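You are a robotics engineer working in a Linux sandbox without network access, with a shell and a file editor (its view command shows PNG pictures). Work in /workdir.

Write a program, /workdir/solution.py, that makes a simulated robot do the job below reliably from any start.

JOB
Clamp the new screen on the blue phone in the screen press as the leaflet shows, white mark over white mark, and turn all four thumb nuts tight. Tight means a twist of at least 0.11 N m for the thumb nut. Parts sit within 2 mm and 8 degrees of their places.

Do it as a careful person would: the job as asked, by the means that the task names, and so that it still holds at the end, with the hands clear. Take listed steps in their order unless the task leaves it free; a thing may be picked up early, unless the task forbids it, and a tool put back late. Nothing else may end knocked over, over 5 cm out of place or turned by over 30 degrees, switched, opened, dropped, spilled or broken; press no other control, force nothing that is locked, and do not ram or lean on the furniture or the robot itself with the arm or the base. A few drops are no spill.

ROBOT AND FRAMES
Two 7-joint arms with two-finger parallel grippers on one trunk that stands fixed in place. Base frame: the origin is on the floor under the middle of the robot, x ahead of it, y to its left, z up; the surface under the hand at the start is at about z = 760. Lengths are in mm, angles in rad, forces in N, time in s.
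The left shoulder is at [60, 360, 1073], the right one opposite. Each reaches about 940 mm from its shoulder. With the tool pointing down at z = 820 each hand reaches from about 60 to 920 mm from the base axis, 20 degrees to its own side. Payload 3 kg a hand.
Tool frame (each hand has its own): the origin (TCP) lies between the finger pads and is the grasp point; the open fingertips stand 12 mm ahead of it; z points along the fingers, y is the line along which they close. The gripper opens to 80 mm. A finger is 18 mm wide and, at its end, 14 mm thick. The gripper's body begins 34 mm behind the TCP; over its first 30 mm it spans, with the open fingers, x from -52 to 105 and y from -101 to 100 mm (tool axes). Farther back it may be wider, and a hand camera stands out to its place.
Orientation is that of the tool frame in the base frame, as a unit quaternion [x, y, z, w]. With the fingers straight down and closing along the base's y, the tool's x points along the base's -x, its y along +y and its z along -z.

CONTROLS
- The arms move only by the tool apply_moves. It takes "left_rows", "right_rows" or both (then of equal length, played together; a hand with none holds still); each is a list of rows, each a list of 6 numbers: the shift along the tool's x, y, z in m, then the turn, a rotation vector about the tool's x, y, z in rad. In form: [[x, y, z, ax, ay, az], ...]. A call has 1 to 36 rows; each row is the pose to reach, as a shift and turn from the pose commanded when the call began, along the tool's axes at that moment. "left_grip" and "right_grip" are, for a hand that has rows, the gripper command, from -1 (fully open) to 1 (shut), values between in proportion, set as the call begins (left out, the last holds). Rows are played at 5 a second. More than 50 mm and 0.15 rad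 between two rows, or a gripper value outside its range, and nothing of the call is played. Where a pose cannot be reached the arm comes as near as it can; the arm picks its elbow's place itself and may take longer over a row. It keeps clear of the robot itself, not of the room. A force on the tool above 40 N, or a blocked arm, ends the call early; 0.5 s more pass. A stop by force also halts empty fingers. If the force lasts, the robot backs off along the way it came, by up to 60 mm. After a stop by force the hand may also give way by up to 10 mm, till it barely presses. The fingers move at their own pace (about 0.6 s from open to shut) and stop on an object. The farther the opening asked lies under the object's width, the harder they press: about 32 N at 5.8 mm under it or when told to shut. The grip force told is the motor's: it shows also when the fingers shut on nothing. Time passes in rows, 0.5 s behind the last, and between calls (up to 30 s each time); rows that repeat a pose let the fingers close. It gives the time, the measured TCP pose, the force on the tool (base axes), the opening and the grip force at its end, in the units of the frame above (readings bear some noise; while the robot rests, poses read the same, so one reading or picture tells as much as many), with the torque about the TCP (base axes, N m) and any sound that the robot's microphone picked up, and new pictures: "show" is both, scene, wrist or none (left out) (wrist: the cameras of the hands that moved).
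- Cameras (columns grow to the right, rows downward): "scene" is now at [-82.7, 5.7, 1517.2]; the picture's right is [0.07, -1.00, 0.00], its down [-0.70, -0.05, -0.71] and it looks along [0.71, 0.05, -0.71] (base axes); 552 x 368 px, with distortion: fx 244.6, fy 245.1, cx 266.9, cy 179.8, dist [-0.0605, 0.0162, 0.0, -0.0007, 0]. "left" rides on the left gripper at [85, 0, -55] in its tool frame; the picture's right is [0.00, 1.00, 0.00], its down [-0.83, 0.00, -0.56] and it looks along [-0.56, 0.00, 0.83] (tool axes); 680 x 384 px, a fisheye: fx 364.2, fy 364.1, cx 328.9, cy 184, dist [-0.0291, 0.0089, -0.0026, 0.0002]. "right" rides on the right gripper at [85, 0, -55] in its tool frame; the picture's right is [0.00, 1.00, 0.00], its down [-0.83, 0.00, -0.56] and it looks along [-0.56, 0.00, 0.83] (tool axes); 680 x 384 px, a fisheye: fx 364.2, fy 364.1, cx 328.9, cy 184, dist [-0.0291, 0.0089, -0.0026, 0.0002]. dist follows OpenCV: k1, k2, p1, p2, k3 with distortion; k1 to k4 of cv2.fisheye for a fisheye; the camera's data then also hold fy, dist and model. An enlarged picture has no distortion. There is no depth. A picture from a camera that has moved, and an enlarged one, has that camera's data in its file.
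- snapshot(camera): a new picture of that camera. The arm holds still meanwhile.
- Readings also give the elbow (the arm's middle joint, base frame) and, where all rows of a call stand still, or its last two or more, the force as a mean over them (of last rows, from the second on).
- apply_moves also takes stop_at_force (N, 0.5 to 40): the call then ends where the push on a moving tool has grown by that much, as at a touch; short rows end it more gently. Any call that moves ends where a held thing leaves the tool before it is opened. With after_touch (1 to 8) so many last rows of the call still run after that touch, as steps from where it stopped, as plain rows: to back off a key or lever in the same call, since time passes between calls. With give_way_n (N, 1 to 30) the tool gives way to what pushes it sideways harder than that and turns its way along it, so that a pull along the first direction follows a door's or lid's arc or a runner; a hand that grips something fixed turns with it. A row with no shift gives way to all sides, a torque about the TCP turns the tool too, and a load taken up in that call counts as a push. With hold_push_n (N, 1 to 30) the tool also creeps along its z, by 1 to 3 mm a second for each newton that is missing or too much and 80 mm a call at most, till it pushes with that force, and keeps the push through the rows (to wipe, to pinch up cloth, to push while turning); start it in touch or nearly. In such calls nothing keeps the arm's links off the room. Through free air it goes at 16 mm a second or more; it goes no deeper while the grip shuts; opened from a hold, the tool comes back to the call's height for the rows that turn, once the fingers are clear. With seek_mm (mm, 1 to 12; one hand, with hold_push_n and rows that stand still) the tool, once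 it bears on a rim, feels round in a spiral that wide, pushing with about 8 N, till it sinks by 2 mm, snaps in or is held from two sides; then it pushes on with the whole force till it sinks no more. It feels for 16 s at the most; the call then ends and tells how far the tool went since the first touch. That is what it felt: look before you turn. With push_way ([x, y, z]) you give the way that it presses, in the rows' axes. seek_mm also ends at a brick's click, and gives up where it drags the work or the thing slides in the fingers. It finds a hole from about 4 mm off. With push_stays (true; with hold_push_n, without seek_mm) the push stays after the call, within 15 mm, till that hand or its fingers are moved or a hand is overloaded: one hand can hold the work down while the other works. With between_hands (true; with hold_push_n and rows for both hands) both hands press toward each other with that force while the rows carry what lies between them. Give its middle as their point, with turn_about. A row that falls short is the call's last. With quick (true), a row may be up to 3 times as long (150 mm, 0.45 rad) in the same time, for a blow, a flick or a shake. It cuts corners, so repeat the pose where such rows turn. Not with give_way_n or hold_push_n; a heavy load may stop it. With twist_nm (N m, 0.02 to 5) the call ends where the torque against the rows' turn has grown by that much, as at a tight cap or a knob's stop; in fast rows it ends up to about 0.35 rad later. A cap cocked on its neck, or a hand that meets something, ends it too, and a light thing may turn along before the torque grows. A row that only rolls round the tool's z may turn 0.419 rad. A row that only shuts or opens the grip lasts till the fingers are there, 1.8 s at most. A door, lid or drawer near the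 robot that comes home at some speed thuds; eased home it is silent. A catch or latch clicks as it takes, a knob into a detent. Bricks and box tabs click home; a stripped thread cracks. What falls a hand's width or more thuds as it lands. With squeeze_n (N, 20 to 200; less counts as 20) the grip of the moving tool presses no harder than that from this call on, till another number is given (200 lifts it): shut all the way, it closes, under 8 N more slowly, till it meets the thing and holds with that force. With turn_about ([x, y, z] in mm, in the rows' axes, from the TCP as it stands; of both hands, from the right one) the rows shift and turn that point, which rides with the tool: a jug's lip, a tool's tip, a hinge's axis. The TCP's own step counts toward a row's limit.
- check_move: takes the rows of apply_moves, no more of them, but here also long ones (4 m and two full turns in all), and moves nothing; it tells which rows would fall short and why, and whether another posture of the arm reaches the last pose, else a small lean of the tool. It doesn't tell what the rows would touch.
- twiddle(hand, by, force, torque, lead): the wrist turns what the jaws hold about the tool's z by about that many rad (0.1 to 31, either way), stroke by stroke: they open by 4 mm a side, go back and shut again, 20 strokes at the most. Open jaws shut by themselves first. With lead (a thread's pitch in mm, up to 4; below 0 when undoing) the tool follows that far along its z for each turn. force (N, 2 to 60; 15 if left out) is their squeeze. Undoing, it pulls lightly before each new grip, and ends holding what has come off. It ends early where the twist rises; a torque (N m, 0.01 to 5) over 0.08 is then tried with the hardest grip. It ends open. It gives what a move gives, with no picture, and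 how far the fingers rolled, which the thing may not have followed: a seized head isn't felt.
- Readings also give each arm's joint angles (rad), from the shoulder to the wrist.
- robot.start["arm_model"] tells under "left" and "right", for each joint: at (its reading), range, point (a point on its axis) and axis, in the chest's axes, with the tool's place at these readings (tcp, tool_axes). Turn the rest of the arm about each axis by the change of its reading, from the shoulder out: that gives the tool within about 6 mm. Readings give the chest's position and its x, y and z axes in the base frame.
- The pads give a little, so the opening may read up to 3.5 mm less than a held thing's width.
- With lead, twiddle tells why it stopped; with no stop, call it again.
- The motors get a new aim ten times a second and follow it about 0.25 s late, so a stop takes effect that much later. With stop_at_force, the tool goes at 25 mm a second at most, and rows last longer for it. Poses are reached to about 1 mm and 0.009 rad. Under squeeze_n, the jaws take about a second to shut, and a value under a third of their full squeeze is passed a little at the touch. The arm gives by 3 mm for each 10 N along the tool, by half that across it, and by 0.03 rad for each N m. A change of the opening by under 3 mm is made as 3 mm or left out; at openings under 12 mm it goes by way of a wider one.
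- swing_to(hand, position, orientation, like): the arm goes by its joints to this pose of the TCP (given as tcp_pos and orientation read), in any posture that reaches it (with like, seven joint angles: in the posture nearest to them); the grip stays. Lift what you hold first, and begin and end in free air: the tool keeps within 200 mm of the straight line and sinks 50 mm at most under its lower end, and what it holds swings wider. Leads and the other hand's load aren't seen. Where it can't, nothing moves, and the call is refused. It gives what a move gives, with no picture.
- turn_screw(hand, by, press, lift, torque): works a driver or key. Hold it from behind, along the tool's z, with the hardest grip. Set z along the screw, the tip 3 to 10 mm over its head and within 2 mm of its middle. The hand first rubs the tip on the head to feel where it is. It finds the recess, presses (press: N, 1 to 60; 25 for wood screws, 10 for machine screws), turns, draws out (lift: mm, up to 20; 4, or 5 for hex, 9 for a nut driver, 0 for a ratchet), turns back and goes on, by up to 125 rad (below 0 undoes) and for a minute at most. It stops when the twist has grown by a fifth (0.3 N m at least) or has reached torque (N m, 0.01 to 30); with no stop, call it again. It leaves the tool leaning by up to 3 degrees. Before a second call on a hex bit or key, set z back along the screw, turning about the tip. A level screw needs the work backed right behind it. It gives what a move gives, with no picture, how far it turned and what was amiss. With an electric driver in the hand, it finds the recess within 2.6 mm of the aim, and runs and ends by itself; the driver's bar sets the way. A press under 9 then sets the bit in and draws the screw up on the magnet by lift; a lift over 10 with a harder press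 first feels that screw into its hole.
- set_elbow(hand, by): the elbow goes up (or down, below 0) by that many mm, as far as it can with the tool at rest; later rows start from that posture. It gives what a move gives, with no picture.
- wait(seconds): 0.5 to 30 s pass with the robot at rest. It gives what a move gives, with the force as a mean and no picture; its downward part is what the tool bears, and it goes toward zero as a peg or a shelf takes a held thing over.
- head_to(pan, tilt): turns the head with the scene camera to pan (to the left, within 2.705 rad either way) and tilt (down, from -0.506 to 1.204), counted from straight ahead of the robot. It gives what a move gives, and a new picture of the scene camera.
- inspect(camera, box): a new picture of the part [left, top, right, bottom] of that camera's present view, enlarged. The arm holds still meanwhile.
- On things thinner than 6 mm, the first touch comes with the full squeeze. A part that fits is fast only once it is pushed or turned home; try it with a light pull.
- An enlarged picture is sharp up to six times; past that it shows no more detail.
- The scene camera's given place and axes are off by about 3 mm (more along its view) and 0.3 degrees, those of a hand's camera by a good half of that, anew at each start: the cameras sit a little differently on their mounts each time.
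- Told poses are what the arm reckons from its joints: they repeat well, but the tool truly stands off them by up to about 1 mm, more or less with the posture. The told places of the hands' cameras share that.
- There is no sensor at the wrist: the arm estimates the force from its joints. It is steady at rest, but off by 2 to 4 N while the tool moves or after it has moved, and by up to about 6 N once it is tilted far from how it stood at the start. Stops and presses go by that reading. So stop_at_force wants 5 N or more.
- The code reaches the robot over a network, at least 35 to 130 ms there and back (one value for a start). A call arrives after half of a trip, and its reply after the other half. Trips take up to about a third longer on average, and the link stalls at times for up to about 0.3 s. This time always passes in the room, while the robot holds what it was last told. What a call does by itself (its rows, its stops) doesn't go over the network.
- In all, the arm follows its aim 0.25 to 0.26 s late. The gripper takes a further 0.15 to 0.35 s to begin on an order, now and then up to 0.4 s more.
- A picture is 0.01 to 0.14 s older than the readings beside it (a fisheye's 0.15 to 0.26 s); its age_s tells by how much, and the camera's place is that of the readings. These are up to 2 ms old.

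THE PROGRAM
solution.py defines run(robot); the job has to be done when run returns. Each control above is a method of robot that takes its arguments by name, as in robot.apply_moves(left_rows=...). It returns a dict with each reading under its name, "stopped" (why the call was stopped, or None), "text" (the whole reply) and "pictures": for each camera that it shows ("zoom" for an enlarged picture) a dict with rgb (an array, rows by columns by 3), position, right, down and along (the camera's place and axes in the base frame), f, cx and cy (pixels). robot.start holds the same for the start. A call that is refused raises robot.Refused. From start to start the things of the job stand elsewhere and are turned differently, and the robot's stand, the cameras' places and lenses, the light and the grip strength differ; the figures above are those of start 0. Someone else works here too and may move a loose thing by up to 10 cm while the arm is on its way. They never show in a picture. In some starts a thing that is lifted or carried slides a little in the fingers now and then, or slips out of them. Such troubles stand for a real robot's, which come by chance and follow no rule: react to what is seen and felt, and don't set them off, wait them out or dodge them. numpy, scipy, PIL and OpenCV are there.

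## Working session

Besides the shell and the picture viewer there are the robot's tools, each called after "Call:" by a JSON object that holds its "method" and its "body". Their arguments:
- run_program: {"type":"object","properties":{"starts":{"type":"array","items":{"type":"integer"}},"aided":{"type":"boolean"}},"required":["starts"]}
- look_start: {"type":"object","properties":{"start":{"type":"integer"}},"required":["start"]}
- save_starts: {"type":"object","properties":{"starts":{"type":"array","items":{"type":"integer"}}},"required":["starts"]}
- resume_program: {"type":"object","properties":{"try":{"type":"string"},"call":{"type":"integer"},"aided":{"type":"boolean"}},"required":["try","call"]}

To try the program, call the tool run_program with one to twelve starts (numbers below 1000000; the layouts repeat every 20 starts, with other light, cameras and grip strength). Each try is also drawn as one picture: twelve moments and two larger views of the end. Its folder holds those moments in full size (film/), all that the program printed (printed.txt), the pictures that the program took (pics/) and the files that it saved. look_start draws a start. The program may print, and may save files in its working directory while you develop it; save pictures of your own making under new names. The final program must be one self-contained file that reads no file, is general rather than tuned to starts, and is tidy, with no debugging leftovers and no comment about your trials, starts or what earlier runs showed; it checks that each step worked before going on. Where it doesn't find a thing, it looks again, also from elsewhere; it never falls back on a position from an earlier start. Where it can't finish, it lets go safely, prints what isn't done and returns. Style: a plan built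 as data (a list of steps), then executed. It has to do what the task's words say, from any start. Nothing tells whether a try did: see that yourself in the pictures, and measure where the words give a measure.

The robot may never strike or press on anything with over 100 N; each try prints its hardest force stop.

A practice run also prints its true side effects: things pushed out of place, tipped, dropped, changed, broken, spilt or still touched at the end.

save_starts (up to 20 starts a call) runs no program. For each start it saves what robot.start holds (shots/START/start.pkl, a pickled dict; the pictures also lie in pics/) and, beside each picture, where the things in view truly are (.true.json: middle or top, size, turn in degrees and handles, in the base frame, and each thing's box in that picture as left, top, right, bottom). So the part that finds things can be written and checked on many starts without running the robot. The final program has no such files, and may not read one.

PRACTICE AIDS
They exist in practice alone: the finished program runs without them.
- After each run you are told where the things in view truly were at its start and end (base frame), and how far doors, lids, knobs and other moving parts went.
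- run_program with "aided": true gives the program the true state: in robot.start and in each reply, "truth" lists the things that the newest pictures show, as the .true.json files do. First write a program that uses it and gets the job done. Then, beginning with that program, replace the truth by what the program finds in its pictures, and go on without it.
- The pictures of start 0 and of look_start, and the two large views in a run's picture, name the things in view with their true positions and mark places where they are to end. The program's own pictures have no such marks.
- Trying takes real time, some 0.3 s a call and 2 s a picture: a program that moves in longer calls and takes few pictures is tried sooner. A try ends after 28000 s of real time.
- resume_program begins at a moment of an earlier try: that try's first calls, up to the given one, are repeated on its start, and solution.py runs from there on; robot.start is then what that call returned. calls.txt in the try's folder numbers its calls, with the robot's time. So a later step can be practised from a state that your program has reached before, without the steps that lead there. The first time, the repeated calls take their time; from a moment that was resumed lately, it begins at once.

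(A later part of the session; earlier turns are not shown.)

```bash
cd /workdir && cat src/d_hand.py src/e_planner.py
```

```text
# ---------------------------------------------------------------------------------------- hands

DOWN = np.diag([-1.0, 1.0, -1.0, 1.0])
YAW = np.eye(6)[3]
TIP = 12
SQUEEZE = 20
GUARD = 6


def tool_at(stance):
    """A stance is x, y, z, the unwrapped yaw, and the lean about the base's x and y."""
    return pose(stance[:3], (*stance[4:], 0)) @ pose(turn=stance[3] * Z) @ DOWN


def stance_of(tool, near_yaw):
    axis = np.cross(-Z, tool[:3, 2])
    lean = axis / np.sinc(np.arcsin(min(norm(axis), 1)) / np.pi)
    yaw = heading(pose(turn=-lean) @ tool @ DOWN)
    return np.array([*tool[:3, 3], near_yaw + wrap(yaw - near_yaw), *lean[:2]])


def between(stances, step, turn):
    """The stances after the first, with as many put between them as the step and the turn ask for."""
    path = []
    for start, end in zip(stances, stances[1:]):
        change = end - start
        count = max(1, int(np.ceil(max(norm(change[:3]) / step, (abs(change[3]) + norm(change[4:])) / turn))))
        path += [start + change * (k + 1) / count for k in range(count)]
    return path


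def finger_boxes(tool, opening):
    sections = ((9, 15, -6, TIP), (10, 21, -16, -6), (10, 27, -45, -16))
    return [Box(tool @ pose(turn=turn * Z), (-x, opening / 2, low), (x, opening / 2 + thick, high))
            for turn in (0, np.pi) for x, thick, low, high in sections]


@lru_cache(maxsize=None)
def hand_skin(opening):
    """Points all over the fingers, the gripper's body, its camera and the wrist, in the tool's frame."""
    body = (((-22, -90, -40), (22, 90, -33)), ((-22, -98, -45), (22, 98, -40)), ((-22, -102, -105), (22, 102, -45)),
            ((-52, -15, -82), (-22, 15, -45)), ((22, -14, -85), (108, 14, -47)))
    return np.vstack([box.skin(4) for box in finger_boxes(pose(), opening)] +
                     [Box(pose(), low, high).skin(12) for low, high in body] +
                     [Box(pose(), (-50, -50, -260), (50, 50, -105)).skin(35)])


def room(tool, opening, boxes):
    """How far the hand keeps from the nearest of the boxes."""
    points = carry(tool, hand_skin(round(opening)))
    low, high = points.min(0) - 12, points.max(0) + 12
    near = [box for box in boxes if (box.low < high).all() and (box.high > low).all()]
    inside = [points[((points > box.low - 12) & (points < box.high + 12)).all(1)] for box in near]
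    return min([12.0] + [box.distance(some).min() for box, some in zip(near, inside) if len(some)])


def camera_of(picture):
    return frame(picture["position"], np.c_[picture["right"], picture["down"], picture["along"]])


def zoom_box(lens, points):
    """The box of a camera's picture that holds these points, which are given in the camera's frame."""
    off_axis = np.maximum(norm(points[:, :2], axis=1), 1e-9)
    if lens.get("model") == "fisheye":
        radius, terms = np.minimum(np.arctan2(off_axis, points[:, 2]), 1.3), lens["dist"]
    else:
        radius, terms = off_axis / points[:, 2], lens["dist"][:2]
    radius = radius * np.polyval([*terms[::-1], 1], radius ** 2)
    at = lens["f"] * points[:, :2] * (radius / off_axis)[:, None] + (lens["cx"], lens["cy"])
    size = np.array(lens["rgb"].shape[1::-1])
    low, high = np.clip(at.min(0), 0, size - 20), np.clip(at.max(0), 20, size)
    return [int(v) for v in (*low, *np.maximum(high, low + 20))]


class Hand:
    """One arm with its gripper and its camera."""

    def __init__(self, robot, side):
        self.robot, self.side, self.sign = robot, side, 1 if side == "left" else -1
        self.read(robot.start)
        self.aim = self.stance
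        self.lens = robot.start["pictures"][side]
        self.mount = inv(self.tool) @ camera_of(self.lens)
        self.camera_error = np.zeros(6)
        self.calibrated = False
        self.steady = False

    def read(self, reply):
        axes = Rotation.from_quat(reply[f"{self.side}_orientation"]).as_matrix()
        self.tool = frame(reply[f"{self.side}_tcp_pos"], axes)
        self.opening = reply[f"{self.side}_gripper_width"]
        self.force = np.array(reply[f"{self.side}_wrist_force"])  # DBG
        self.torque = reply[f"{self.side}_moment"][2]
        self.stance = stance_of(self.tool, self.bearing(self.tool) + self.sign * reply[f"{self.side}_joint angles"][6])

    def take_over(self, reply):
        """Go on from wherever a call has left the tool."""
        self.read(reply)
        self.aim, self.steady = self.stance, False

    def has(self, part):
        return -4 < self.opening - part.size[1] < 2

    def from_shoulder(self, tool):
        return carry(tool, -210 * Z)[:2] - (60, 360 * self.sign)

    def bearing(self, tool):
        return np.arctan2(*self.from_shoulder(tool)[::-1])

    def easy_yaw(self, tool):
        """The yaw that puts the wrist in the middle of its range."""
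        return self.bearing(tool) - self.sign * np.pi / 4

    def stance_for(self, tool):
        return stance_of(tool, self.easy_yaw(tool))

    def upright(self, place):
        """The easiest pose of the tool over a place."""
        tool = pose(place[:3, 3] + TIP * Z) @ DOWN
        return frame(tool[:3, 3], (pose(turn=self.easy_yaw(tool) * Z) @ DOWN)[:3, :3])

    def strain(self, tool):
        """Zero for a pose that is easy to reach, growing toward the arm's limits."""
        reach, roll = norm(self.from_shoulder(tool)), abs(self.stance_for(tool)[3] - self.easy_yaw(tool))
        across = -self.sign * tool[1, 3]
        if not 270 < reach < 830 or roll > 2.8 or across > 270:
            return np.inf
        return (max(0, reach - 740) + max(0, 360 - reach) + max(0, across - 160)) / 15 + 10 * max(0, roll - 2.2)

    def rows(self, start, stances):
        steps = [inv(tool_at(start)) @ tool_at(stance) for stance in stances]
        return [[float(v) for v in (*step[:3, 3] / 1000, *turn_of(step))] for step in steps]

    def can_follow(self, stances):
        path = between([self.aim, *stances], 400, 1.2)
        reply = self.robot.check_move(**{f"{self.side}_rows": self.rows(self.aim, path)})
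        return "fall short" not in reply["text"]

    def move(self, stances, step=40, turn=0.14, opening=None, **options):
        """Go through the stances. Returns why the move was stopped, or None."""
        if opening is not None:
            options[f"{self.side}_grip"] = float(np.clip(1 - opening / 40, -1, 1))
        path = between([self.aim, *stances], step, turn)
        while path:
            count = sum(1 for _ in takewhile(lambda stance: abs(stance[3] - self.aim[3]) < 2.9, path[:36]))
            reply = self.robot.apply_moves(**{f"{self.side}_rows": self.rows(self.aim, path[:count])}, **options)
            self.take_over(reply)
            goal, path = path[count - 1], path[count:]
            if reply["stopped"] or "out of reach" in reply["text"]:
                return reply["stopped"] or "the pose is out of reach"
            self.aim = goal
        return None

    def go(self, *stances, **options):
        stopped = self.move(stances, **options)
        if stopped:
            raise Setback(f"the {self.side} arm was stopped: {stopped}")

    def feel_to(self, stance, slow=8):
        """Go straight to a stance under the force guard, the last mm slowly. Returns how far it fell short.

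        The guard may trip in free air, so a stop counts as a touch only if the tool gets no farther.
        """
        short = np.inf
        for _ in range(4):
            length = norm(stance[:3] - self.aim[:3])
            near = stance + (self.aim - stance) * slow / max(length, slow)
            early = between([self.aim, near], 5, 0.1) if length > slow else []
            if not self.move(early + between([near, stance], 2, 0.1), stop_at_force=GUARD):
                return 0.0
            short, before = norm(self.stance[:3] - stance[:3]), short
            if short < 1.5 or short > before - 1.5:
                break
        return short

    def rest(self):
        """Let the arm come to rest, and bring the reckoned aim toward what it then reads."""
        if not self.steady:
            self.read(self.robot.wait(seconds=0.5))
            self.aim = self.aim + 0.2 * (self.stance - self.aim)
            self.steady = True

    def settle(self, stance):
        """Nudge the tool sideways till it reads as asked."""
        for _ in range(8):
            self.rest()
            miss = stance - self.stance
            if norm(miss[:2]) + 60 * abs(miss[3]) < 0.4:
                break
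            self.go(self.aim + miss * (0.6, 0.6, 0, 0.6, 0, 0))

    def grip(self, opening, squeeze=SQUEEZE):
        """Open or shut the fingers and wait till they stand."""
        self.move([self.aim] * 2, opening=opening, squeeze_n=squeeze)
        for _ in range(4):
            before, self.steady = self.opening, False
            self.rest()
            if abs(self.opening - before) < 0.6:
                break

    def camera(self, tool, told_axes, error):
        """The true pose of the camera whose axes were told, given the error of its mount."""
        turn = tool[:3, :3] @ pose(turn=error[3:])[:3, :3] @ tool[:3, :3].T
        return frame(carry(tool, self.mount[:3, 3] + error[:3]), turn @ told_axes)

    def look(self, box, blockers=()):
        """An enlarged picture of a box."""
        self.rest()
        corners = carry(inv(self.tool @ self.mount), box.corners())
        picture = self.robot.inspect(camera=self.side, box=zoom_box(self.lens, corners))["pictures"]["zoom"]
        camera = self.camera(self.tool, camera_of(picture)[:3, :3], self.camera_error)
        blockers = finger_boxes(self.tool, self.opening) + list(blockers)
        return View(picture["rgb"], camera, picture["f"], (picture["cx"], picture["cy"]), blockers)


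# ---------------------------------------------------------------------------------------- grasps

Grasp = namedtuple("Grasp", "tool opening")
STAND_OFF = 50


def backed(tool, distance):
    return tool @ pose(-distance * Z)


def alike(part, seat):
    """The poses in which a part sits in its seat equally well."""
    count = part.symmetry or 12
    return [seat @ pose(turn=k * 2 * np.pi / count * Z) for k in range(count)]


def holds(part):
    """The ways to hold a part across its width, as a drawback and the tool's pose in the part's frame."""
    if part.symmetry:
        turns, pitches = (0, np.pi), (0, -0.3, 0.3)
        shifts, leans = (0, -7, 7, -14, 14, -21, 21), (0, -0.05, 0.05, -0.09, 0.09, -0.14, 0.14, -0.2, 0.2)
    else:
        turns, pitches = np.arange(24) * np.pi / 12, (0, -0.2, 0.2, -0.4, 0.4)
        shifts, leans = (0, -3.5, 3.5), (0, -0.15, 0.15)
    for turn, pitch, shift, lean in product(turns, pitches, shifts, leans):
        for rise in (0, 1.5, 3, -1.5):
            tips = part.collar + 1.2 + rise
            if tips + abs(lean) * part.size[1] / 2 <= part.height - 2:
                drawback = abs(shift) * (0.12 if part.symmetry else 1) + 25 * abs(lean) + 10 * abs(pitch) + 0.7 * abs(rise)
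                aim = pose(turn=turn * Z) @ pose((shift, 0, tips)) @ DOWN @ pose(turn=(lean, pitch, 0))
                yield drawback, backed(aim, TIP)


def crowding(scene, tool, opening, besides=None):
    """Zero where the hand has plenty of room, infinite where it would touch something."""
    if room(tool, opening, scene.supports()) < 0.3:
        return np.inf
    gap = room(tool, opening, scene.obstacles(besides))
    return np.inf if gap < 1 else max(0, 7 - gap) ** 2 / 4


def grasps(scene, hand, thing, seat):
    """The few best grasps with which the hand can take a thing and bring it to the seat."""
    part, options, found = thing.part, [], []
    for drawback, hold in holds(part):
        tool = thing.place @ hold
        drawback += hand.strain(tool) + 0.4 * abs(hand.stance_for(tool)[3] - hand.aim[3])
        if seat is not None and drawback < np.inf:
            drawback += min(hand.strain(place @ hold) for place in alike(part, seat)[::1 if part.symmetry else 4])
        options += [(drawback + cramped, Grasp(tool, part.size[1] + spare)) for spare, cramped in ((10, 0), (5, 2))]
    for drawback, grasp in sorted(options, key=lambda option: option[0]):
        if drawback == np.inf or len(found) >= 3 and drawback > found[2][0]:
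            break
        for distance in (0, 12, STAND_OFF):
            if drawback < np.inf:
                drawback += crowding(scene, backed(grasp.tool, distance), grasp.opening, thing) / (1 + distance / 6)
        if drawback < np.inf:
            found = sorted(found + [(drawback, grasp)], key=lambda option: option[0])
    return [grasp for _, grasp in found[:8]]


def free_spot(scene, hands, part):
    """A place on the board where these hands can leave a part and take it up again."""
    boxes = scene.obstacles() + scene.risers + [PRESS.box(scene.press)]
    reach = part.size[:2] / 2 + (0 if part.symmetry else 15, 15)
    footprint = Box(pose(), (*-reach, 0), (*reach, 1)).skin(8)

    def merit(place):
        gap = min(box.distance(carry(place, footprint)).min() for box in boxes)
        return min(gap, 30) - sum(hand.strain(hand.upright(place)) for hand in hands)

    spots = product(np.arange(-100, 101, 20), np.arange(-260, 261, 20), (0, np.pi / 2))
    return max((scene.board @ pose((x, y, BOARD.height), turn * Z) for x, y, turn in spots), key=merit)


def roomier(scene, thing):
    """A place close by where a thing has more room around it."""
    boxes = [box for box in scene.obstacles(thing) + scene.supports() if box.high[2] > thing.place[2, 3] + 3]
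    waist = carry(thing.place, thing.part.rim[:, :3] - thing.part.height / 2 * Z)

    def merit(shift):
        return min(25, *(box.distance(waist + shift).min() for box in boxes)) - 0.1 * norm(shift)

    return pose(max(((*step, 0) for far in (8, 16, 24, 32) for step in polygon(far, 16)), key=merit)) @ thing.place


def misfit(part, place, seat):
    """How far a part lies from its seat: sideways, and at the most in height."""
    off = inv(seat) @ place
    twist = abs(wrap(heading(off), 2 * np.pi / part.symmetry)) if part.symmetry else 0
    sideways = norm(off[:2, 3]) if twist < 0.09 else np.inf
    return sideways, np.abs(carry(off, part.foot[:, :3])[:, 2] - part.collar).max()
```

```bash
cd /workdir && sed -n 286,302p src/f_job.py; cat src/b_vision.py; cat dev/ed.py; cat dev/tw.py
```

```text
        hand.grip(4)
        hand.feel_to(hand.stance_for(backed(tool, 2)))
        hand.move([hand.stance_for(backed(tool, -2.5))], step=1, stop_at_force=2 * GUARD)
        start = hand.aim
        hand.move([start + (*(place - thing.place)[:2, 3], 0, 0, 0, 0)], step=2, stop_at_force=2 * GUARD)
        dbg("dragged", (place - thing.place)[:2, 3], (hand.aim - start)[:2], hand.force)  # DBG
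        thing.place = pose((*0.7 * (hand.aim - start)[:2], 0)) @ thing.place
        self.step_back(hand)

    def make_room(self, part):
        """Drag a part that is too hemmed in to be grasped a little way into the open."""
        thing = min(self.scene.spare(part), key=lambda thing: thing.failures.total())
        hand = self.handiest(thing.place)
        thing.failures[hand] += 1
        self.measure(hand, thing, hand.upright(thing.place))
        if not grasps(self.scene, hand, thing, None):
            self.drag(hand, thing, roomier(self.scene, thing))


# ---------------------------------------------------------------------------------------- vision

Fit = namedtuple("Fit", "place support")


def best(*fits):
    return max(fits, key=lambda fit: fit.support)


class View:
    """A picture without distortion, the pose of its camera, and the boxes known to hide things."""

    def __init__(self, rgb, camera, focal, centre, blockers=()):
        self.rgb, self.camera, self.focal, self.centre = rgb, camera, focal, np.array(centre, float)
        self.blockers = list(blockers)
        self.size = np.array(rgb.shape[1::-1])
        self.tone = cv2.GaussianBlur(16 * np.sqrt(rgb.astype(np.float32) + 8), (0, 0), 0.9)
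        self.faint = max(1.2, 2.5 * np.median(norm(np.diff(self.tone, axis=1), axis=2)))

    def behind(self, *boxes):
        """The same view with more boxes known to hide things."""
        view = copy(self)
        view.blockers = self.blockers + list(boxes)
        return view

    def pixels(self, points):
        """Where points in the camera's frame show."""
        return self.focal * points[..., :2] / np.maximum(points[..., 2:], 1) + self.centre

    def colours(self, place, points):
        at = self.pixels(carry(inv(self.camera) @ place, points)).astype(np.float32)
        return cv2.remap(self.rgb, at[None], None, cv2.INTER_LINEAR)[0].astype(float)

    def outline(self, shape, place, in_camera=None):
        """The shape's edge samples in sight: their points, pixels and normals in the picture."""
        in_camera = inv(self.camera) @ place if in_camera is None else in_camera
        edges = shape.edges(inv(in_camera)[:3, 3])
        at = self.pixels(carry(in_camera, edges[:, :3]))
        along = self.pixels(carry(in_camera, edges[:, :3] + 0.1 * edges[:, 3:])) - at
        seen = ((at > 4) & (at < self.size - 5)).all(1)
        for box in self.blockers:
            seen &= ~box.hides(self.camera[:3, 3], carry(place, edges[:, :3]))
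        normal = along[:, ::-1] * (1, -1) / (norm(along, axis=1, keepdims=True) + 1e-9)
        return edges[seen, :3], at[seen], normal[seen]

    def probe(self, at, normal, width):
        """The offset and the strength of the likeliest edge across each sample."""
        reach = int(2.5 * width + 3)
        steps = np.arange(-reach, reach + 1)
        across = at[:, None] + steps[None, :, None] * normal[:, None]
        along = normal[:, None, ::-1] * (1, -1)
        profile = np.mean([cv2.remap(self.tone, (across + k * along).astype(np.float32), None, cv2.INTER_LINEAR,
                                     borderMode=cv2.BORDER_REPLICATE) for k in (-1.5, 0, 1.5)], 0)
        rise = norm(profile[:, 2:] - profile[:, :-2], axis=2) / 2
        before, peak, after = rise[:, :-2], rise[:, 1:-1], rise[:, 2:]
        offset = steps[2:-2] + np.clip(0.5 * (before - after) / np.minimum(before - 2 * peak + after, -1e-6), -0.5, 0.5)
        strength = peak ** 2 / (peak ** 2 + self.faint ** 2) * ((peak >= before) & (peak > after))
        best = (strength * peak ** 0.3 * np.exp(-0.5 * (offset / width) ** 2)).argmax(1)
        rows = np.arange(len(at))
        return offset[rows, best], strength[rows, best]

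    def grain(self, shrink):
        """Edge strength and direction at a coarser scale, as numbers with twice the edge's angle."""
        tone = cv2.resize(self.tone, None, fx=1 / shrink, fy=1 / shrink, interpolation=cv2.INTER_AREA)
        dx, dy = (cv2.Sobel(tone, cv2.CV_32F, *d) / 8 for d in ((1, 0), (0, 1)))
        field = ((dx + 1j * dy) ** 2).sum(2)
        field = field / (np.abs(field) + 2 * self.faint ** 2)
        return field.astype(np.complex64)

    def scale(self, place):
        """Pixels per mm at a place."""
        return self.focal / carry(inv(self.camera), place[:3, 3])[2]


def align(views, shape, model, doubt, rough):
    """Pull a shape's edges onto those in the pictures.

    model(x) gives the shape's place and each camera's pose; doubt holds the prior spread of each x;
    rough is how far off, in mm, the edges may lie at first. Returns x and the share of edges found.
    """
    x, doubt = np.zeros(len(doubt)), np.array(doubt, float)

    def in_cameras(values):
        place, cameras = model(values)
        return [inv(camera) @ place for camera in cameras]

    for share in (1, 1, 0.7, 0.5, 0.35, 0.25, 0.15, 0.1, 0.1):
        place, now = model(x)[0], in_cameras(x)
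        nudged = [in_cameras(x + 1e-4 * unit) for unit in np.eye(len(x))]
        rows, misses, weights, widths, near = [], [], [], [], []
        for k, view in enumerate(views):
            points, at, normal = view.outline(shape, place, now[k])
            if len(points) < 12:
                return x, 0.0
            width = max(1.4, share * rough * view.scale(place))
            offset, strength = view.probe(at, normal, width)
            rows.append(np.stack([((view.pixels(carry(m[k], points)) - at) * normal).sum(1) / 1e-4 for m in nudged], 1))
            misses.append(offset)
            weights.append(strength)
            widths.append(np.full(len(at), width))
            near.append(np.abs(offset) < max(1.2, 0.25 * view.scale(place)))
        rows, misses, weights, widths, near = map(np.concatenate, (rows, misses, weights, widths, near))
        step = np.zeros(len(x))
        for _ in range(3):
            weight = weights / (1 + ((misses - rows @ step) / (0.7 * widths)) ** 2) ** 2 / widths ** 2
            step = np.linalg.solve(rows.T @ (rows * weight[:, None]) + np.diag(doubt ** -2),
                                   rows.T @ (weight * misses) - x / doubt ** 2)
        x = x + step
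    return x, float(np.mean(near & (weights > 0.5)))


def refine(views, shape, place, doubt, rough):
    """Fit a shape near a place. Doubt is along and about its own axes; a bevel blurs its width."""

    def model(x):
        widened = np.diag([1, 1 + 2 * x[6] / shape.size[1], 1, 1])
        return place @ pose(x[:3], x[3:6]) @ widened, [view.camera for view in views]

    x, support = align(views, shape, model, [*doubt, shape.bevel], rough)
    return Fit(place @ pose(x[:3], x[3:6]), support)


def locate(view, shape, guesses, spans, pitch, doubt):
    """Try each guess at all shifts within the spans (vectors), then refine the likeliest few."""
    shrink = max(1.0, 0.8 * pitch * view.scale(guesses[0]))
    grain = view.grain(shrink)
    counts = [int(np.ceil(norm(span) / pitch)) for span in spans]
    shifts = np.array(list(product(*(np.linspace(-1, 1, 2 * n + 1) for n in counts)))) @ np.array(spans, float)
    inward, found = inv(view.camera), []
    for guess in guesses:
        points, _, normal = view.outline(shape, guess)
        if len(points) < 12:
            continue
        at = view.pixels(carry(inward @ guess, points) + (shifts @ inward[:3, :3].T)[:, None])
        cell = np.clip(((at + 0.5) / shrink).astype(int), 0, np.array(grain.shape[::-1]) - 1)
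        score = (grain[cell[..., 1], cell[..., 0]] * (normal @ (1, -1j)) ** 2).real.mean(1)
        found.append((score.max(), pose(shifts[score.argmax()]) @ guess))
    found.sort(key=lambda f: -f[0])
    return best(Fit(guesses[0], 0.0), *(refine([view], shape, place, doubt, pitch) for _, place in found[:6]))


def from_above(views, low, high, z):
    """Join pictures taken from one spot into one that looks straight down, 1 mm to a pixel at height z."""
    eye = views[0].camera[:3, 3]
    xs, ys = np.arange(high[0], low[0], -1.0), np.arange(high[1], low[1], -1.0)
    ground = np.stack(np.broadcast_arrays(xs[:, None], ys[None], z), -1)
    total, weights = np.zeros(ground.shape), np.full(ground.shape[:2], 1e-6)
    for view in views:
        at = view.pixels(carry(inv(view.camera), ground)).astype(np.float32)
        weight = np.clip(np.minimum(at - 1, view.size - 2 - at).min(-1) / 40, 0, 1) ** 2
        total += weight[..., None] * cv2.remap(view.rgb, at, None, cv2.INTER_CUBIC)
        weights += weight
    camera = frame(eye, np.c_[-Y, -X, -Z])
    return View((total / weights[..., None]).astype(np.uint8), camera, eye[2] - z, (ys[0] - eye[1], xs[0] - eye[0]))


def spot(top_view, edges, guesses, count, shrink):
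    """The places in a view from above where edges match best. Each guess gives a height and a posture."""
    grain = top_view.grain(shrink)
    planes = np.ascontiguousarray(grain.real), np.ascontiguousarray(-grain.imag)
    middle = edges[:, 2].mean() * Z
    best, winner = np.full(grain.shape, -1.0), np.zeros(grain.shape, int)
    for k, guess in enumerate(guesses):
        centre, at, ahead = (top_view.pixels(carry(inv(top_view.camera) @ guess, points))
                             for points in (middle, edges[:, :3], edges[:, :3] + edges[:, 3:]))
        cells = np.round((at - centre) / shrink).astype(int)
        half = np.abs(cells).max()
        kernel = np.zeros((2 * half + 1,) * 2, np.complex64)
        np.add.at(kernel, tuple(half + cells.T[::-1]), np.exp(2j * np.angle((ahead - at) @ (1j, 1))) / len(edges))
        score = sum(cv2.filter2D(plane, -1, weights.copy(), borderType=cv2.BORDER_CONSTANT)
                    for plane, weights in zip(planes, (kernel.real, kernel.imag)))
        winner[score > best] = k
        best = np.maximum(best, score)
    peaks = np.argwhere(best >= cv2.dilate(best, np.ones((7, 7))))
    places = []
    for row, column in sorted(peaks, key=lambda peak: -best[tuple(peak)])[:count]:
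        guess = guesses[winner[row, column]]
        top = carry(guess, middle)
        offset = ((np.array([column, row]) + 0.5) * shrink - 0.5 - top_view.centre) / top_view.scale(pose(top))
        shift = top_view.camera[:2, 3] - offset[::-1] - top[:2]
        places.append(Fit(pose((*shift, 0)) @ guess, best[row, column]))
    return places
def sub(f,a,b,n=1):
    s=open(f).read();assert s.count(a)>=1,(f,a);assert n==0 or s.count(a)==n,(f,a,s.count(a));open(f,'w').write(s.replace(a,b))
def between(f,a,b,new):
    s=open(f).read();i=s.index(a);j=s.index(b,i) if b else len(s);open(f,'w').write(s[:i]+new+s[j:])
A,B,C,D,E_,F,G=[f'/workdir/src/{n}.py' for n in'a_geometry b_vision c_survey d_hand e_planner f_job g_plan'.split()]
import sys,re
run=sys.argv[1]; lim=int(sys.argv[2]) if len(sys.argv)>2 else 999
skip=int(sys.argv[3]) if len(sys.argv)>3 else 0
out=[];cur=None;on=False
for l in open(f'runs/{run}/log.txt'):
    if l.startswith('== 26'): on=True
    if not on: continue
    if l.startswith('=='):
        if 'run the' not in l: out.append(l.strip())
    elif l.startswith('nut'):
        m=re.match(r'nut \((.*?)\) \S+ \[\s*(\S+)\s+(\S+)\s+(\S+)\s*\] \[\s*(\S+)\s+(\S+)\s+(\S+)\s*\] (\S+)',l)
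        if m[1]!=cur: out.append(f'{m[1]:9s}'); cur=m[1]
        out[-1]+=f' <{float(m[4]):.1f}@{float(m[7])%30:.0f}>'
    elif l.startswith('twiddle'):
        p=l.split(); out[-1]+=f' TW {p[1]}:{p[2]} {"-" if p[4]=="None" else "S" if "torque" in l else "X"}'
    elif l.startswith('  twist'):
        p=l.split(); out[-1]+=f' {p[1]}{"R" if p[2]=="True" else "-"} {p[4]}'
    elif l.startswith('  crept') and 'False' not in l: out[-1]+=' crept '+l.split()[1]
    elif l.startswith('Setback'): out.append(l.strip()); cur=None
print('\n'.join(out[skip:lim]))
```

```bash
cd /workdir && cat src/a_geometry.py; cat dev/sv.py; ls dev; ls runs | tail -15
```

```text
"""Clamp a new screen on the phone in the screen press.

The head camera surveys the table. Each hand calibrates its own camera on the press. Every part is
then measured from close by, grasped, measured again in the hand, set down under a force guard and
checked. Last, the four thumb nuts are run down and tightened crosswise.

Lengths are in mm, angles in rad. A pose is a 4 x 4 matrix in the base frame. A part's origin is the
middle of its underside, with x along its length (toward the white mark, if it has one).
"""
from collections import Counter, namedtuple
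from copy import copy
from functools import lru_cache
from itertools import product, takewhile

import cv2
import numpy as np
from numpy.linalg import inv, norm
from scipy.optimize import linear_sum_assignment
from scipy.spatial.transform import Rotation


class Setback(Exception):
    """A step did not work out and may be tried again."""


# ---------------------------------------------------------------------------------------- frames

X, Y, Z = np.eye(3)


def pose(shift=(0, 0, 0), turn=(0, 0, 0)):
    """The pose with this shift and this rotation vector."""
    matrix = np.eye(4)
    matrix[:3, :3] = cv2.Rodrigues(np.array(turn, float))[0]
    matrix[:3, 3] = shift
    return matrix


def frame(origin, axes):
    """The pose with this origin and these axes as its columns."""
    matrix = pose(origin)
    matrix[:3, :3] = axes
    return matrix


def carry(matrix, points):
    return np.asarray(points, float) @ matrix[:3, :3].T + matrix[:3, 3]


def turn_of(matrix):
    return Rotation.from_matrix(matrix[:3, :3]).as_rotvec()


def heading(matrix):
    return np.arctan2(matrix[1, 0], matrix[0, 0])


def slope(matrix):
    return np.arccos(np.clip(matrix[2, 2], -1, 1))


def level(matrix, z):
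    """The upright pose with the same heading at height z."""
    return pose((*matrix[:2, 3], z), heading(matrix) * Z)


def wrap(angle, period=2 * np.pi):
    return (angle + period / 2) % period - period / 2


class Box:
    """A block between two corners in its own frame; it hides things or is in the way."""

    def __init__(self, place, low, high):
        low, high = np.array(low, float), np.array(high, float)
        self.place = place @ pose((low + high) / 2)
        self.half = (high - low) / 2
        self.inward = inv(self.place)
        self.low, self.high = self.corners().min(0), self.corners().max(0)

    def corners(self):
        return carry(self.place, self.half * list(product((-1, 1), repeat=3)))

    def distance(self, points):
        over = np.abs(carry(self.inward, points)) - self.half
        return norm(np.maximum(over, 0), axis=-1) + np.minimum(over.max(-1), 0)

    def hides(self, eye, points):
        start = carry(self.inward, eye)
        ray = carry(self.inward, points) - start + 1e-9
        low, high = (-self.half - start) / ray, (self.half - start) / ray
        enter, leave = np.minimum(low, high).max(-1), np.maximum(low, high).min(-1)
        return (enter < leave) & (enter < 1) & (leave > 0)

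    def skin(self, spacing):
        """Points all over the surface."""
        lines = [np.linspace(-h, h, int(np.ceil(2 * h / spacing)) + 1) for h in self.half]
        grid = np.stack(np.meshgrid(*lines), -1).reshape(-1, 3)
        return carry(self.place, grid[np.isclose(np.abs(grid), self.half).any(1)])


class Drum(Box):
    """The upright cylinder within such a block."""

    def distance(self, points):
        inside = carry(self.inward, points)
        over = np.stack([norm(inside[..., :2], axis=-1), np.abs(inside[..., 2])], -1) - self.half[1:]
        return norm(np.maximum(over, 0), axis=-1) + np.minimum(over.max(-1), 0)


# ---------------------------------------------------------------------------------------- shapes


def rectangle(x0, x1, half_width):
    return np.array([(x0, -half_width), (x1, -half_width), (x1, half_width), (x0, half_width)], float)


def polygon(radius, corners, centre=(0, 0)):
    angles = np.arange(corners) * 2 * np.pi / corners
    return centre + radius * np.c_[np.cos(angles), np.sin(angles)]


def rounded(length, width, radius):
    arc = polygon(radius, 16)
    signs = np.array([(1, 1), (-1, 1), (-1, -1), (1, -1)])
    inner = signs * (length / 2 - radius, width / 2 - radius)
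    return np.vstack([inner[k] + arc[np.arange(4 * k, 4 * k + 5) % 16] for k in range(4)])


def line(start, end, spacing):
    """Edge samples along a line, as rows of point and direction."""
    start, along = np.array(start, float), np.subtract(end, start)
    count = max(1, round(norm(along) / spacing))
    points = start + np.outer((np.arange(count) + 0.5) / count, along)
    return np.c_[points, np.tile(along / norm(along), (count, 1))]


def loop(outline, z, spacing):
    ends = np.c_[outline, np.full(len(outline), z)]
    return np.vstack([line(a, b, spacing) for a, b in zip(ends, np.roll(ends, -1, 0))])


class Prism:
    """A convex outline drawn up to a height, with prints or holes on its top and maybe a collar below."""

    solid = Box

    def __init__(self, outline, height, spacing, prints=(), sunk=0, collar=0, bevel=0.02):
        self.height, self.sunk, self.collar, self.bevel = height, sunk, collar, bevel
        self.size = np.append(2 * outline.max(0), height)
        self.rim = loop(outline, height, spacing)
        self.foot = loop(outline, collar, 2 * spacing)
        self.top = np.vstack([self.rim] + [loop(p, height - sunk, spacing) for p in prints])

    def box(self, place, grow=0):
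        half = self.size / 2 + grow
        return self.solid(place, (-half[0], -half[1], 0), (half[0], half[1], self.height + grow))

    def edges(self, eye):
        """The edge samples that show from the eye, which is given in the shape's frame."""
        sight = eye - self.foot[:, :3]
        facing = (np.cross(self.foot[:, 3:], Z) * sight).sum(1) > 0.12 * norm(sight, axis=1)
        return np.vstack([self.top, self.foot[facing]])


class Press(Prism):
    """The base plate with its four threaded studs and eight guide pins."""

    STUDS = np.array([(-43, 40), (43, -40), (43, 40), (-43, -40)], float)
    PINS = np.array([(i * x, j * y) for x, y in ((33, 58), (14, 73.5)) for i in (-1, 1) for j in (-1, 1)])
    DECK, PIN_TOP, STUD_TOP = 16, 43, 70

    def __init__(self):
        super().__init__(rectangle(-55.6, 55.6, 87.6), self.DECK, 3)
        tips = [loop(polygon(2, 10, s), self.STUD_TOP, 9) for s in self.STUDS]
        tips += [loop(polygon(1.1, 6, p), self.PIN_TOP, 9) for p in self.PINS]
        self.top = np.vstack([self.rim] + tips)

    def edges(self, eye):
        posts = [(s, self.STUD_TOP - 18, self.STUD_TOP - 4) for s in self.STUDS]
        posts += [(p, self.DECK + 2, self.PIN_TOP - 6) for p in self.PINS]
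        flanks = []
        for centre, low, high in posts:
            toward = (eye[:2] - centre) / norm(eye[:2] - centre)
            lean = min(3.03 / norm(eye[:2] - centre), 1)
            for side in (-1, 1):
                at = centre + 3.03 * (lean * toward + side * np.sqrt(1 - lean ** 2) * toward[::-1] * (1, -1))
                flanks.append(line((*at, low), (*at, high), 2))
        return np.vstack([self.top] + flanks)


class Leaflet:
    """The sheet that leans back behind the press; its origin is the middle of its lower edge."""

    HALF_WIDTH, LENGTH, LEAN = 210, 300, np.radians(30)
    size, bevel = np.array([150, 420, 260]), 0.02

    def edges(self, eye):
        w, up = self.HALF_WIDTH, 130 * np.array([np.sin(self.LEAN), 0, np.cos(self.LEAN)])
        return np.vstack([line(-w * Y, w * Y, 5), line(w * Y, w * Y + up, 3), line(-w * Y, up - w * Y, 3)])

    def box(self, place):
        w = self.HALF_WIDTH
        return Box(place @ pose(turn=self.LEAN * Y), (0, -w, -5), (150, w, self.LENGTH + 5))


class Part(Prism):
    """A kind of part, of which there are so many. Its symmetry is 1, 2, or 0 if it is round."""

    def __init__(self, name, count, symmetry, *prism, **details):
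        super().__init__(*prism, **details)
        self.name, self.count, self.symmetry = name, count, symmetry
        self.solid = Box if symmetry else Drum


PRESS, LEAFLET, BOARD = Press(), Leaflet(), Prism(rounded(270, 660, 8), 6, 8)
BED_PAD = Part("red bed pad", 1, 2, rounded(139.6, 58.6, 9), 5, 3)
PHONE = Part("blue phone", 1, 1, rounded(139.8, 58.8, 9), 9, 3, sunk=2, prints=[
    rectangle(-64.3, 56.1, 23.6), rectangle(24, 52.1, 20), rectangle(15, 19.9, 20),
    rectangle(-60.1, -44.1, 8), rectangle(57.9, 66, 10.1)])
SCREEN = Part("new screen", 1, 1, rounded(135.9, 54.9, 7), 3.5, 2.5, prints=[
    rectangle(57.9, 65, 10.1), rectangle(60.7, 62.1, 6)])
CUSHION = Part("green cushion pad", 1, 2, rounded(139.6, 58.6, 9), 5, 3)
PLATE = Part("press plate", 1, 2, rounded(139.4, 58.4, 9), 8, 3)
BAR = Part("clamp bar", 2, 2, rectangle(-53.8, 53.8, 8.8), 10, 3, bevel=0.3, prints=[
    polygon(3.85, 24, (x, 0)) for x in (-43, 43)])
WASHER = Part("washer", 4, 0, polygon(9.03, 40), 6, 1.5, prints=[polygon(3.5, 20)])
NUT = Part("thumb nut", 4, 0, polygon(13.05, 12), 14, 1.5, collar=4, prints=[polygon(3.3, 16)])
import sys,os,glob,json,pickle
os.chdir('/tmp'); exec(open('/workdir/solution.py').read())
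def pic(f):
    d=json.load(open(f)); d['rgb']=np.array(Image.open(f[:-4]+'png').convert('RGB')); return d
class R:
    def __init__(s,run):
        fs=sorted(glob.glob(f'/workdir/runs/{run}/pics/*.json'),key=lambda f:int(os.path.basename(f).split('_')[0]))
        s.scene=[f for f in fs if 'scene' in f][1]; s.z=[f for f in fs if 'zoom' in f][:6]
    def head_to(s,**k): return {'pictures':{'scene':pic(s.scene)}}
    def inspect(s,**k): return {'pictures':{'zoom':pic(s.z.pop(0))}}
def runs():
    d={}
    for r in sorted(glob.glob('/workdir/runs/*')):
        n=os.path.basename(r)
        if int(n[:3]) in (24,26,33,36,39) or int(n[:3])>39:
            if os.path.exists(r+'/state00.pk'): d[int(n.split('start')[1])]=n
    return [d[k] for k in sorted(d)]
def survey(run):
    job=Job.__new__(Job); job.robot=R(run); job.out=set(); job.scene=None
    keep={}
    global find_things,dbg
    f=find_things
    def g(top,scene): keep['top']=top; return f(top,scene)
    find_things=g; d=dbg; dbg=lambda *a,**k: keep.update(msg=a)
    job.survey(); find_things=f; dbg=d
    return job.scene,keep['top'],keep['msg']
def draw(top,items,name,sc=1.2):
    im=cv2.resize(top.rgb,None,fx=sc,fy=sc,interpolation=cv2.INTER_CUBIC)
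    for s,p in items:
        for x,y in top.outline(s,p)[1]: cv2.circle(im,(int((x+.5)*sc),int((y+.5)*sc)),1,(255,0,0),-1)
    Image.fromarray(im).save(name)
if __name__=='__main__':
  for run in (sys.argv[1:] or runs()):
    t=time.time(); s,top,msg=survey(run)
    c=Counter(t.part for t in s.loose)
    _print(run,msg[1:3],'board',(s.board-s.press)[:2,3].round(1),round(np.degrees(heading(s.board)),1),'leaflet',(s.leaflet-s.press)[:2,3].round(1),round(np.degrees(heading(s.leaflet)),1),{p.name:c[p] for p in (*FLAT_PARTS,BAR,NUT,WASHER) if c[p]!=p.count},round(time.time()-t,1),flush=True)
    if sys.argv[1:]: draw(top,[(BOARD,s.board),(LEAFLET,s.leaflet),(PRESS,s.press)]+[(t.part,t.place) for t in s.loose],f'/workdir/pics/{run}.png')
bad.py
cal0.py
cal1.py
cal2.py
cal3.py
collect011.py
crop.py
dbg.py
ed.py
fix.pk
fix2.pk
lib.py
lint.py
nuts.py
nuts2.py
pv.py
raw.py
s1.py
s2.py
s3.py
s5.py
s6.py
src_v1
src_v2
sum.py
sv.py
t1.py
t2.py
t3.py
t4.py
t5.py
t6.py
t7.py
t8.py
t9.py
tops.py
tw.py
v0.py
x1.py
x2.py
x3.py
x4.py
x_bare.py
x_corner.py
x_curve.py
x_firm.py
x_lib.py
x_lock.py
x_noise.py
x_push.py
x_rub.py
x_track.py
x_twist.py
x_wig.py
036_start31
037_start21
038_start42
039_start50
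039_start51
039_start52
039_start53
039_start54
039_start55
039_start56
039_start57
039_start58
039_start59
039_start60
039_start61
```

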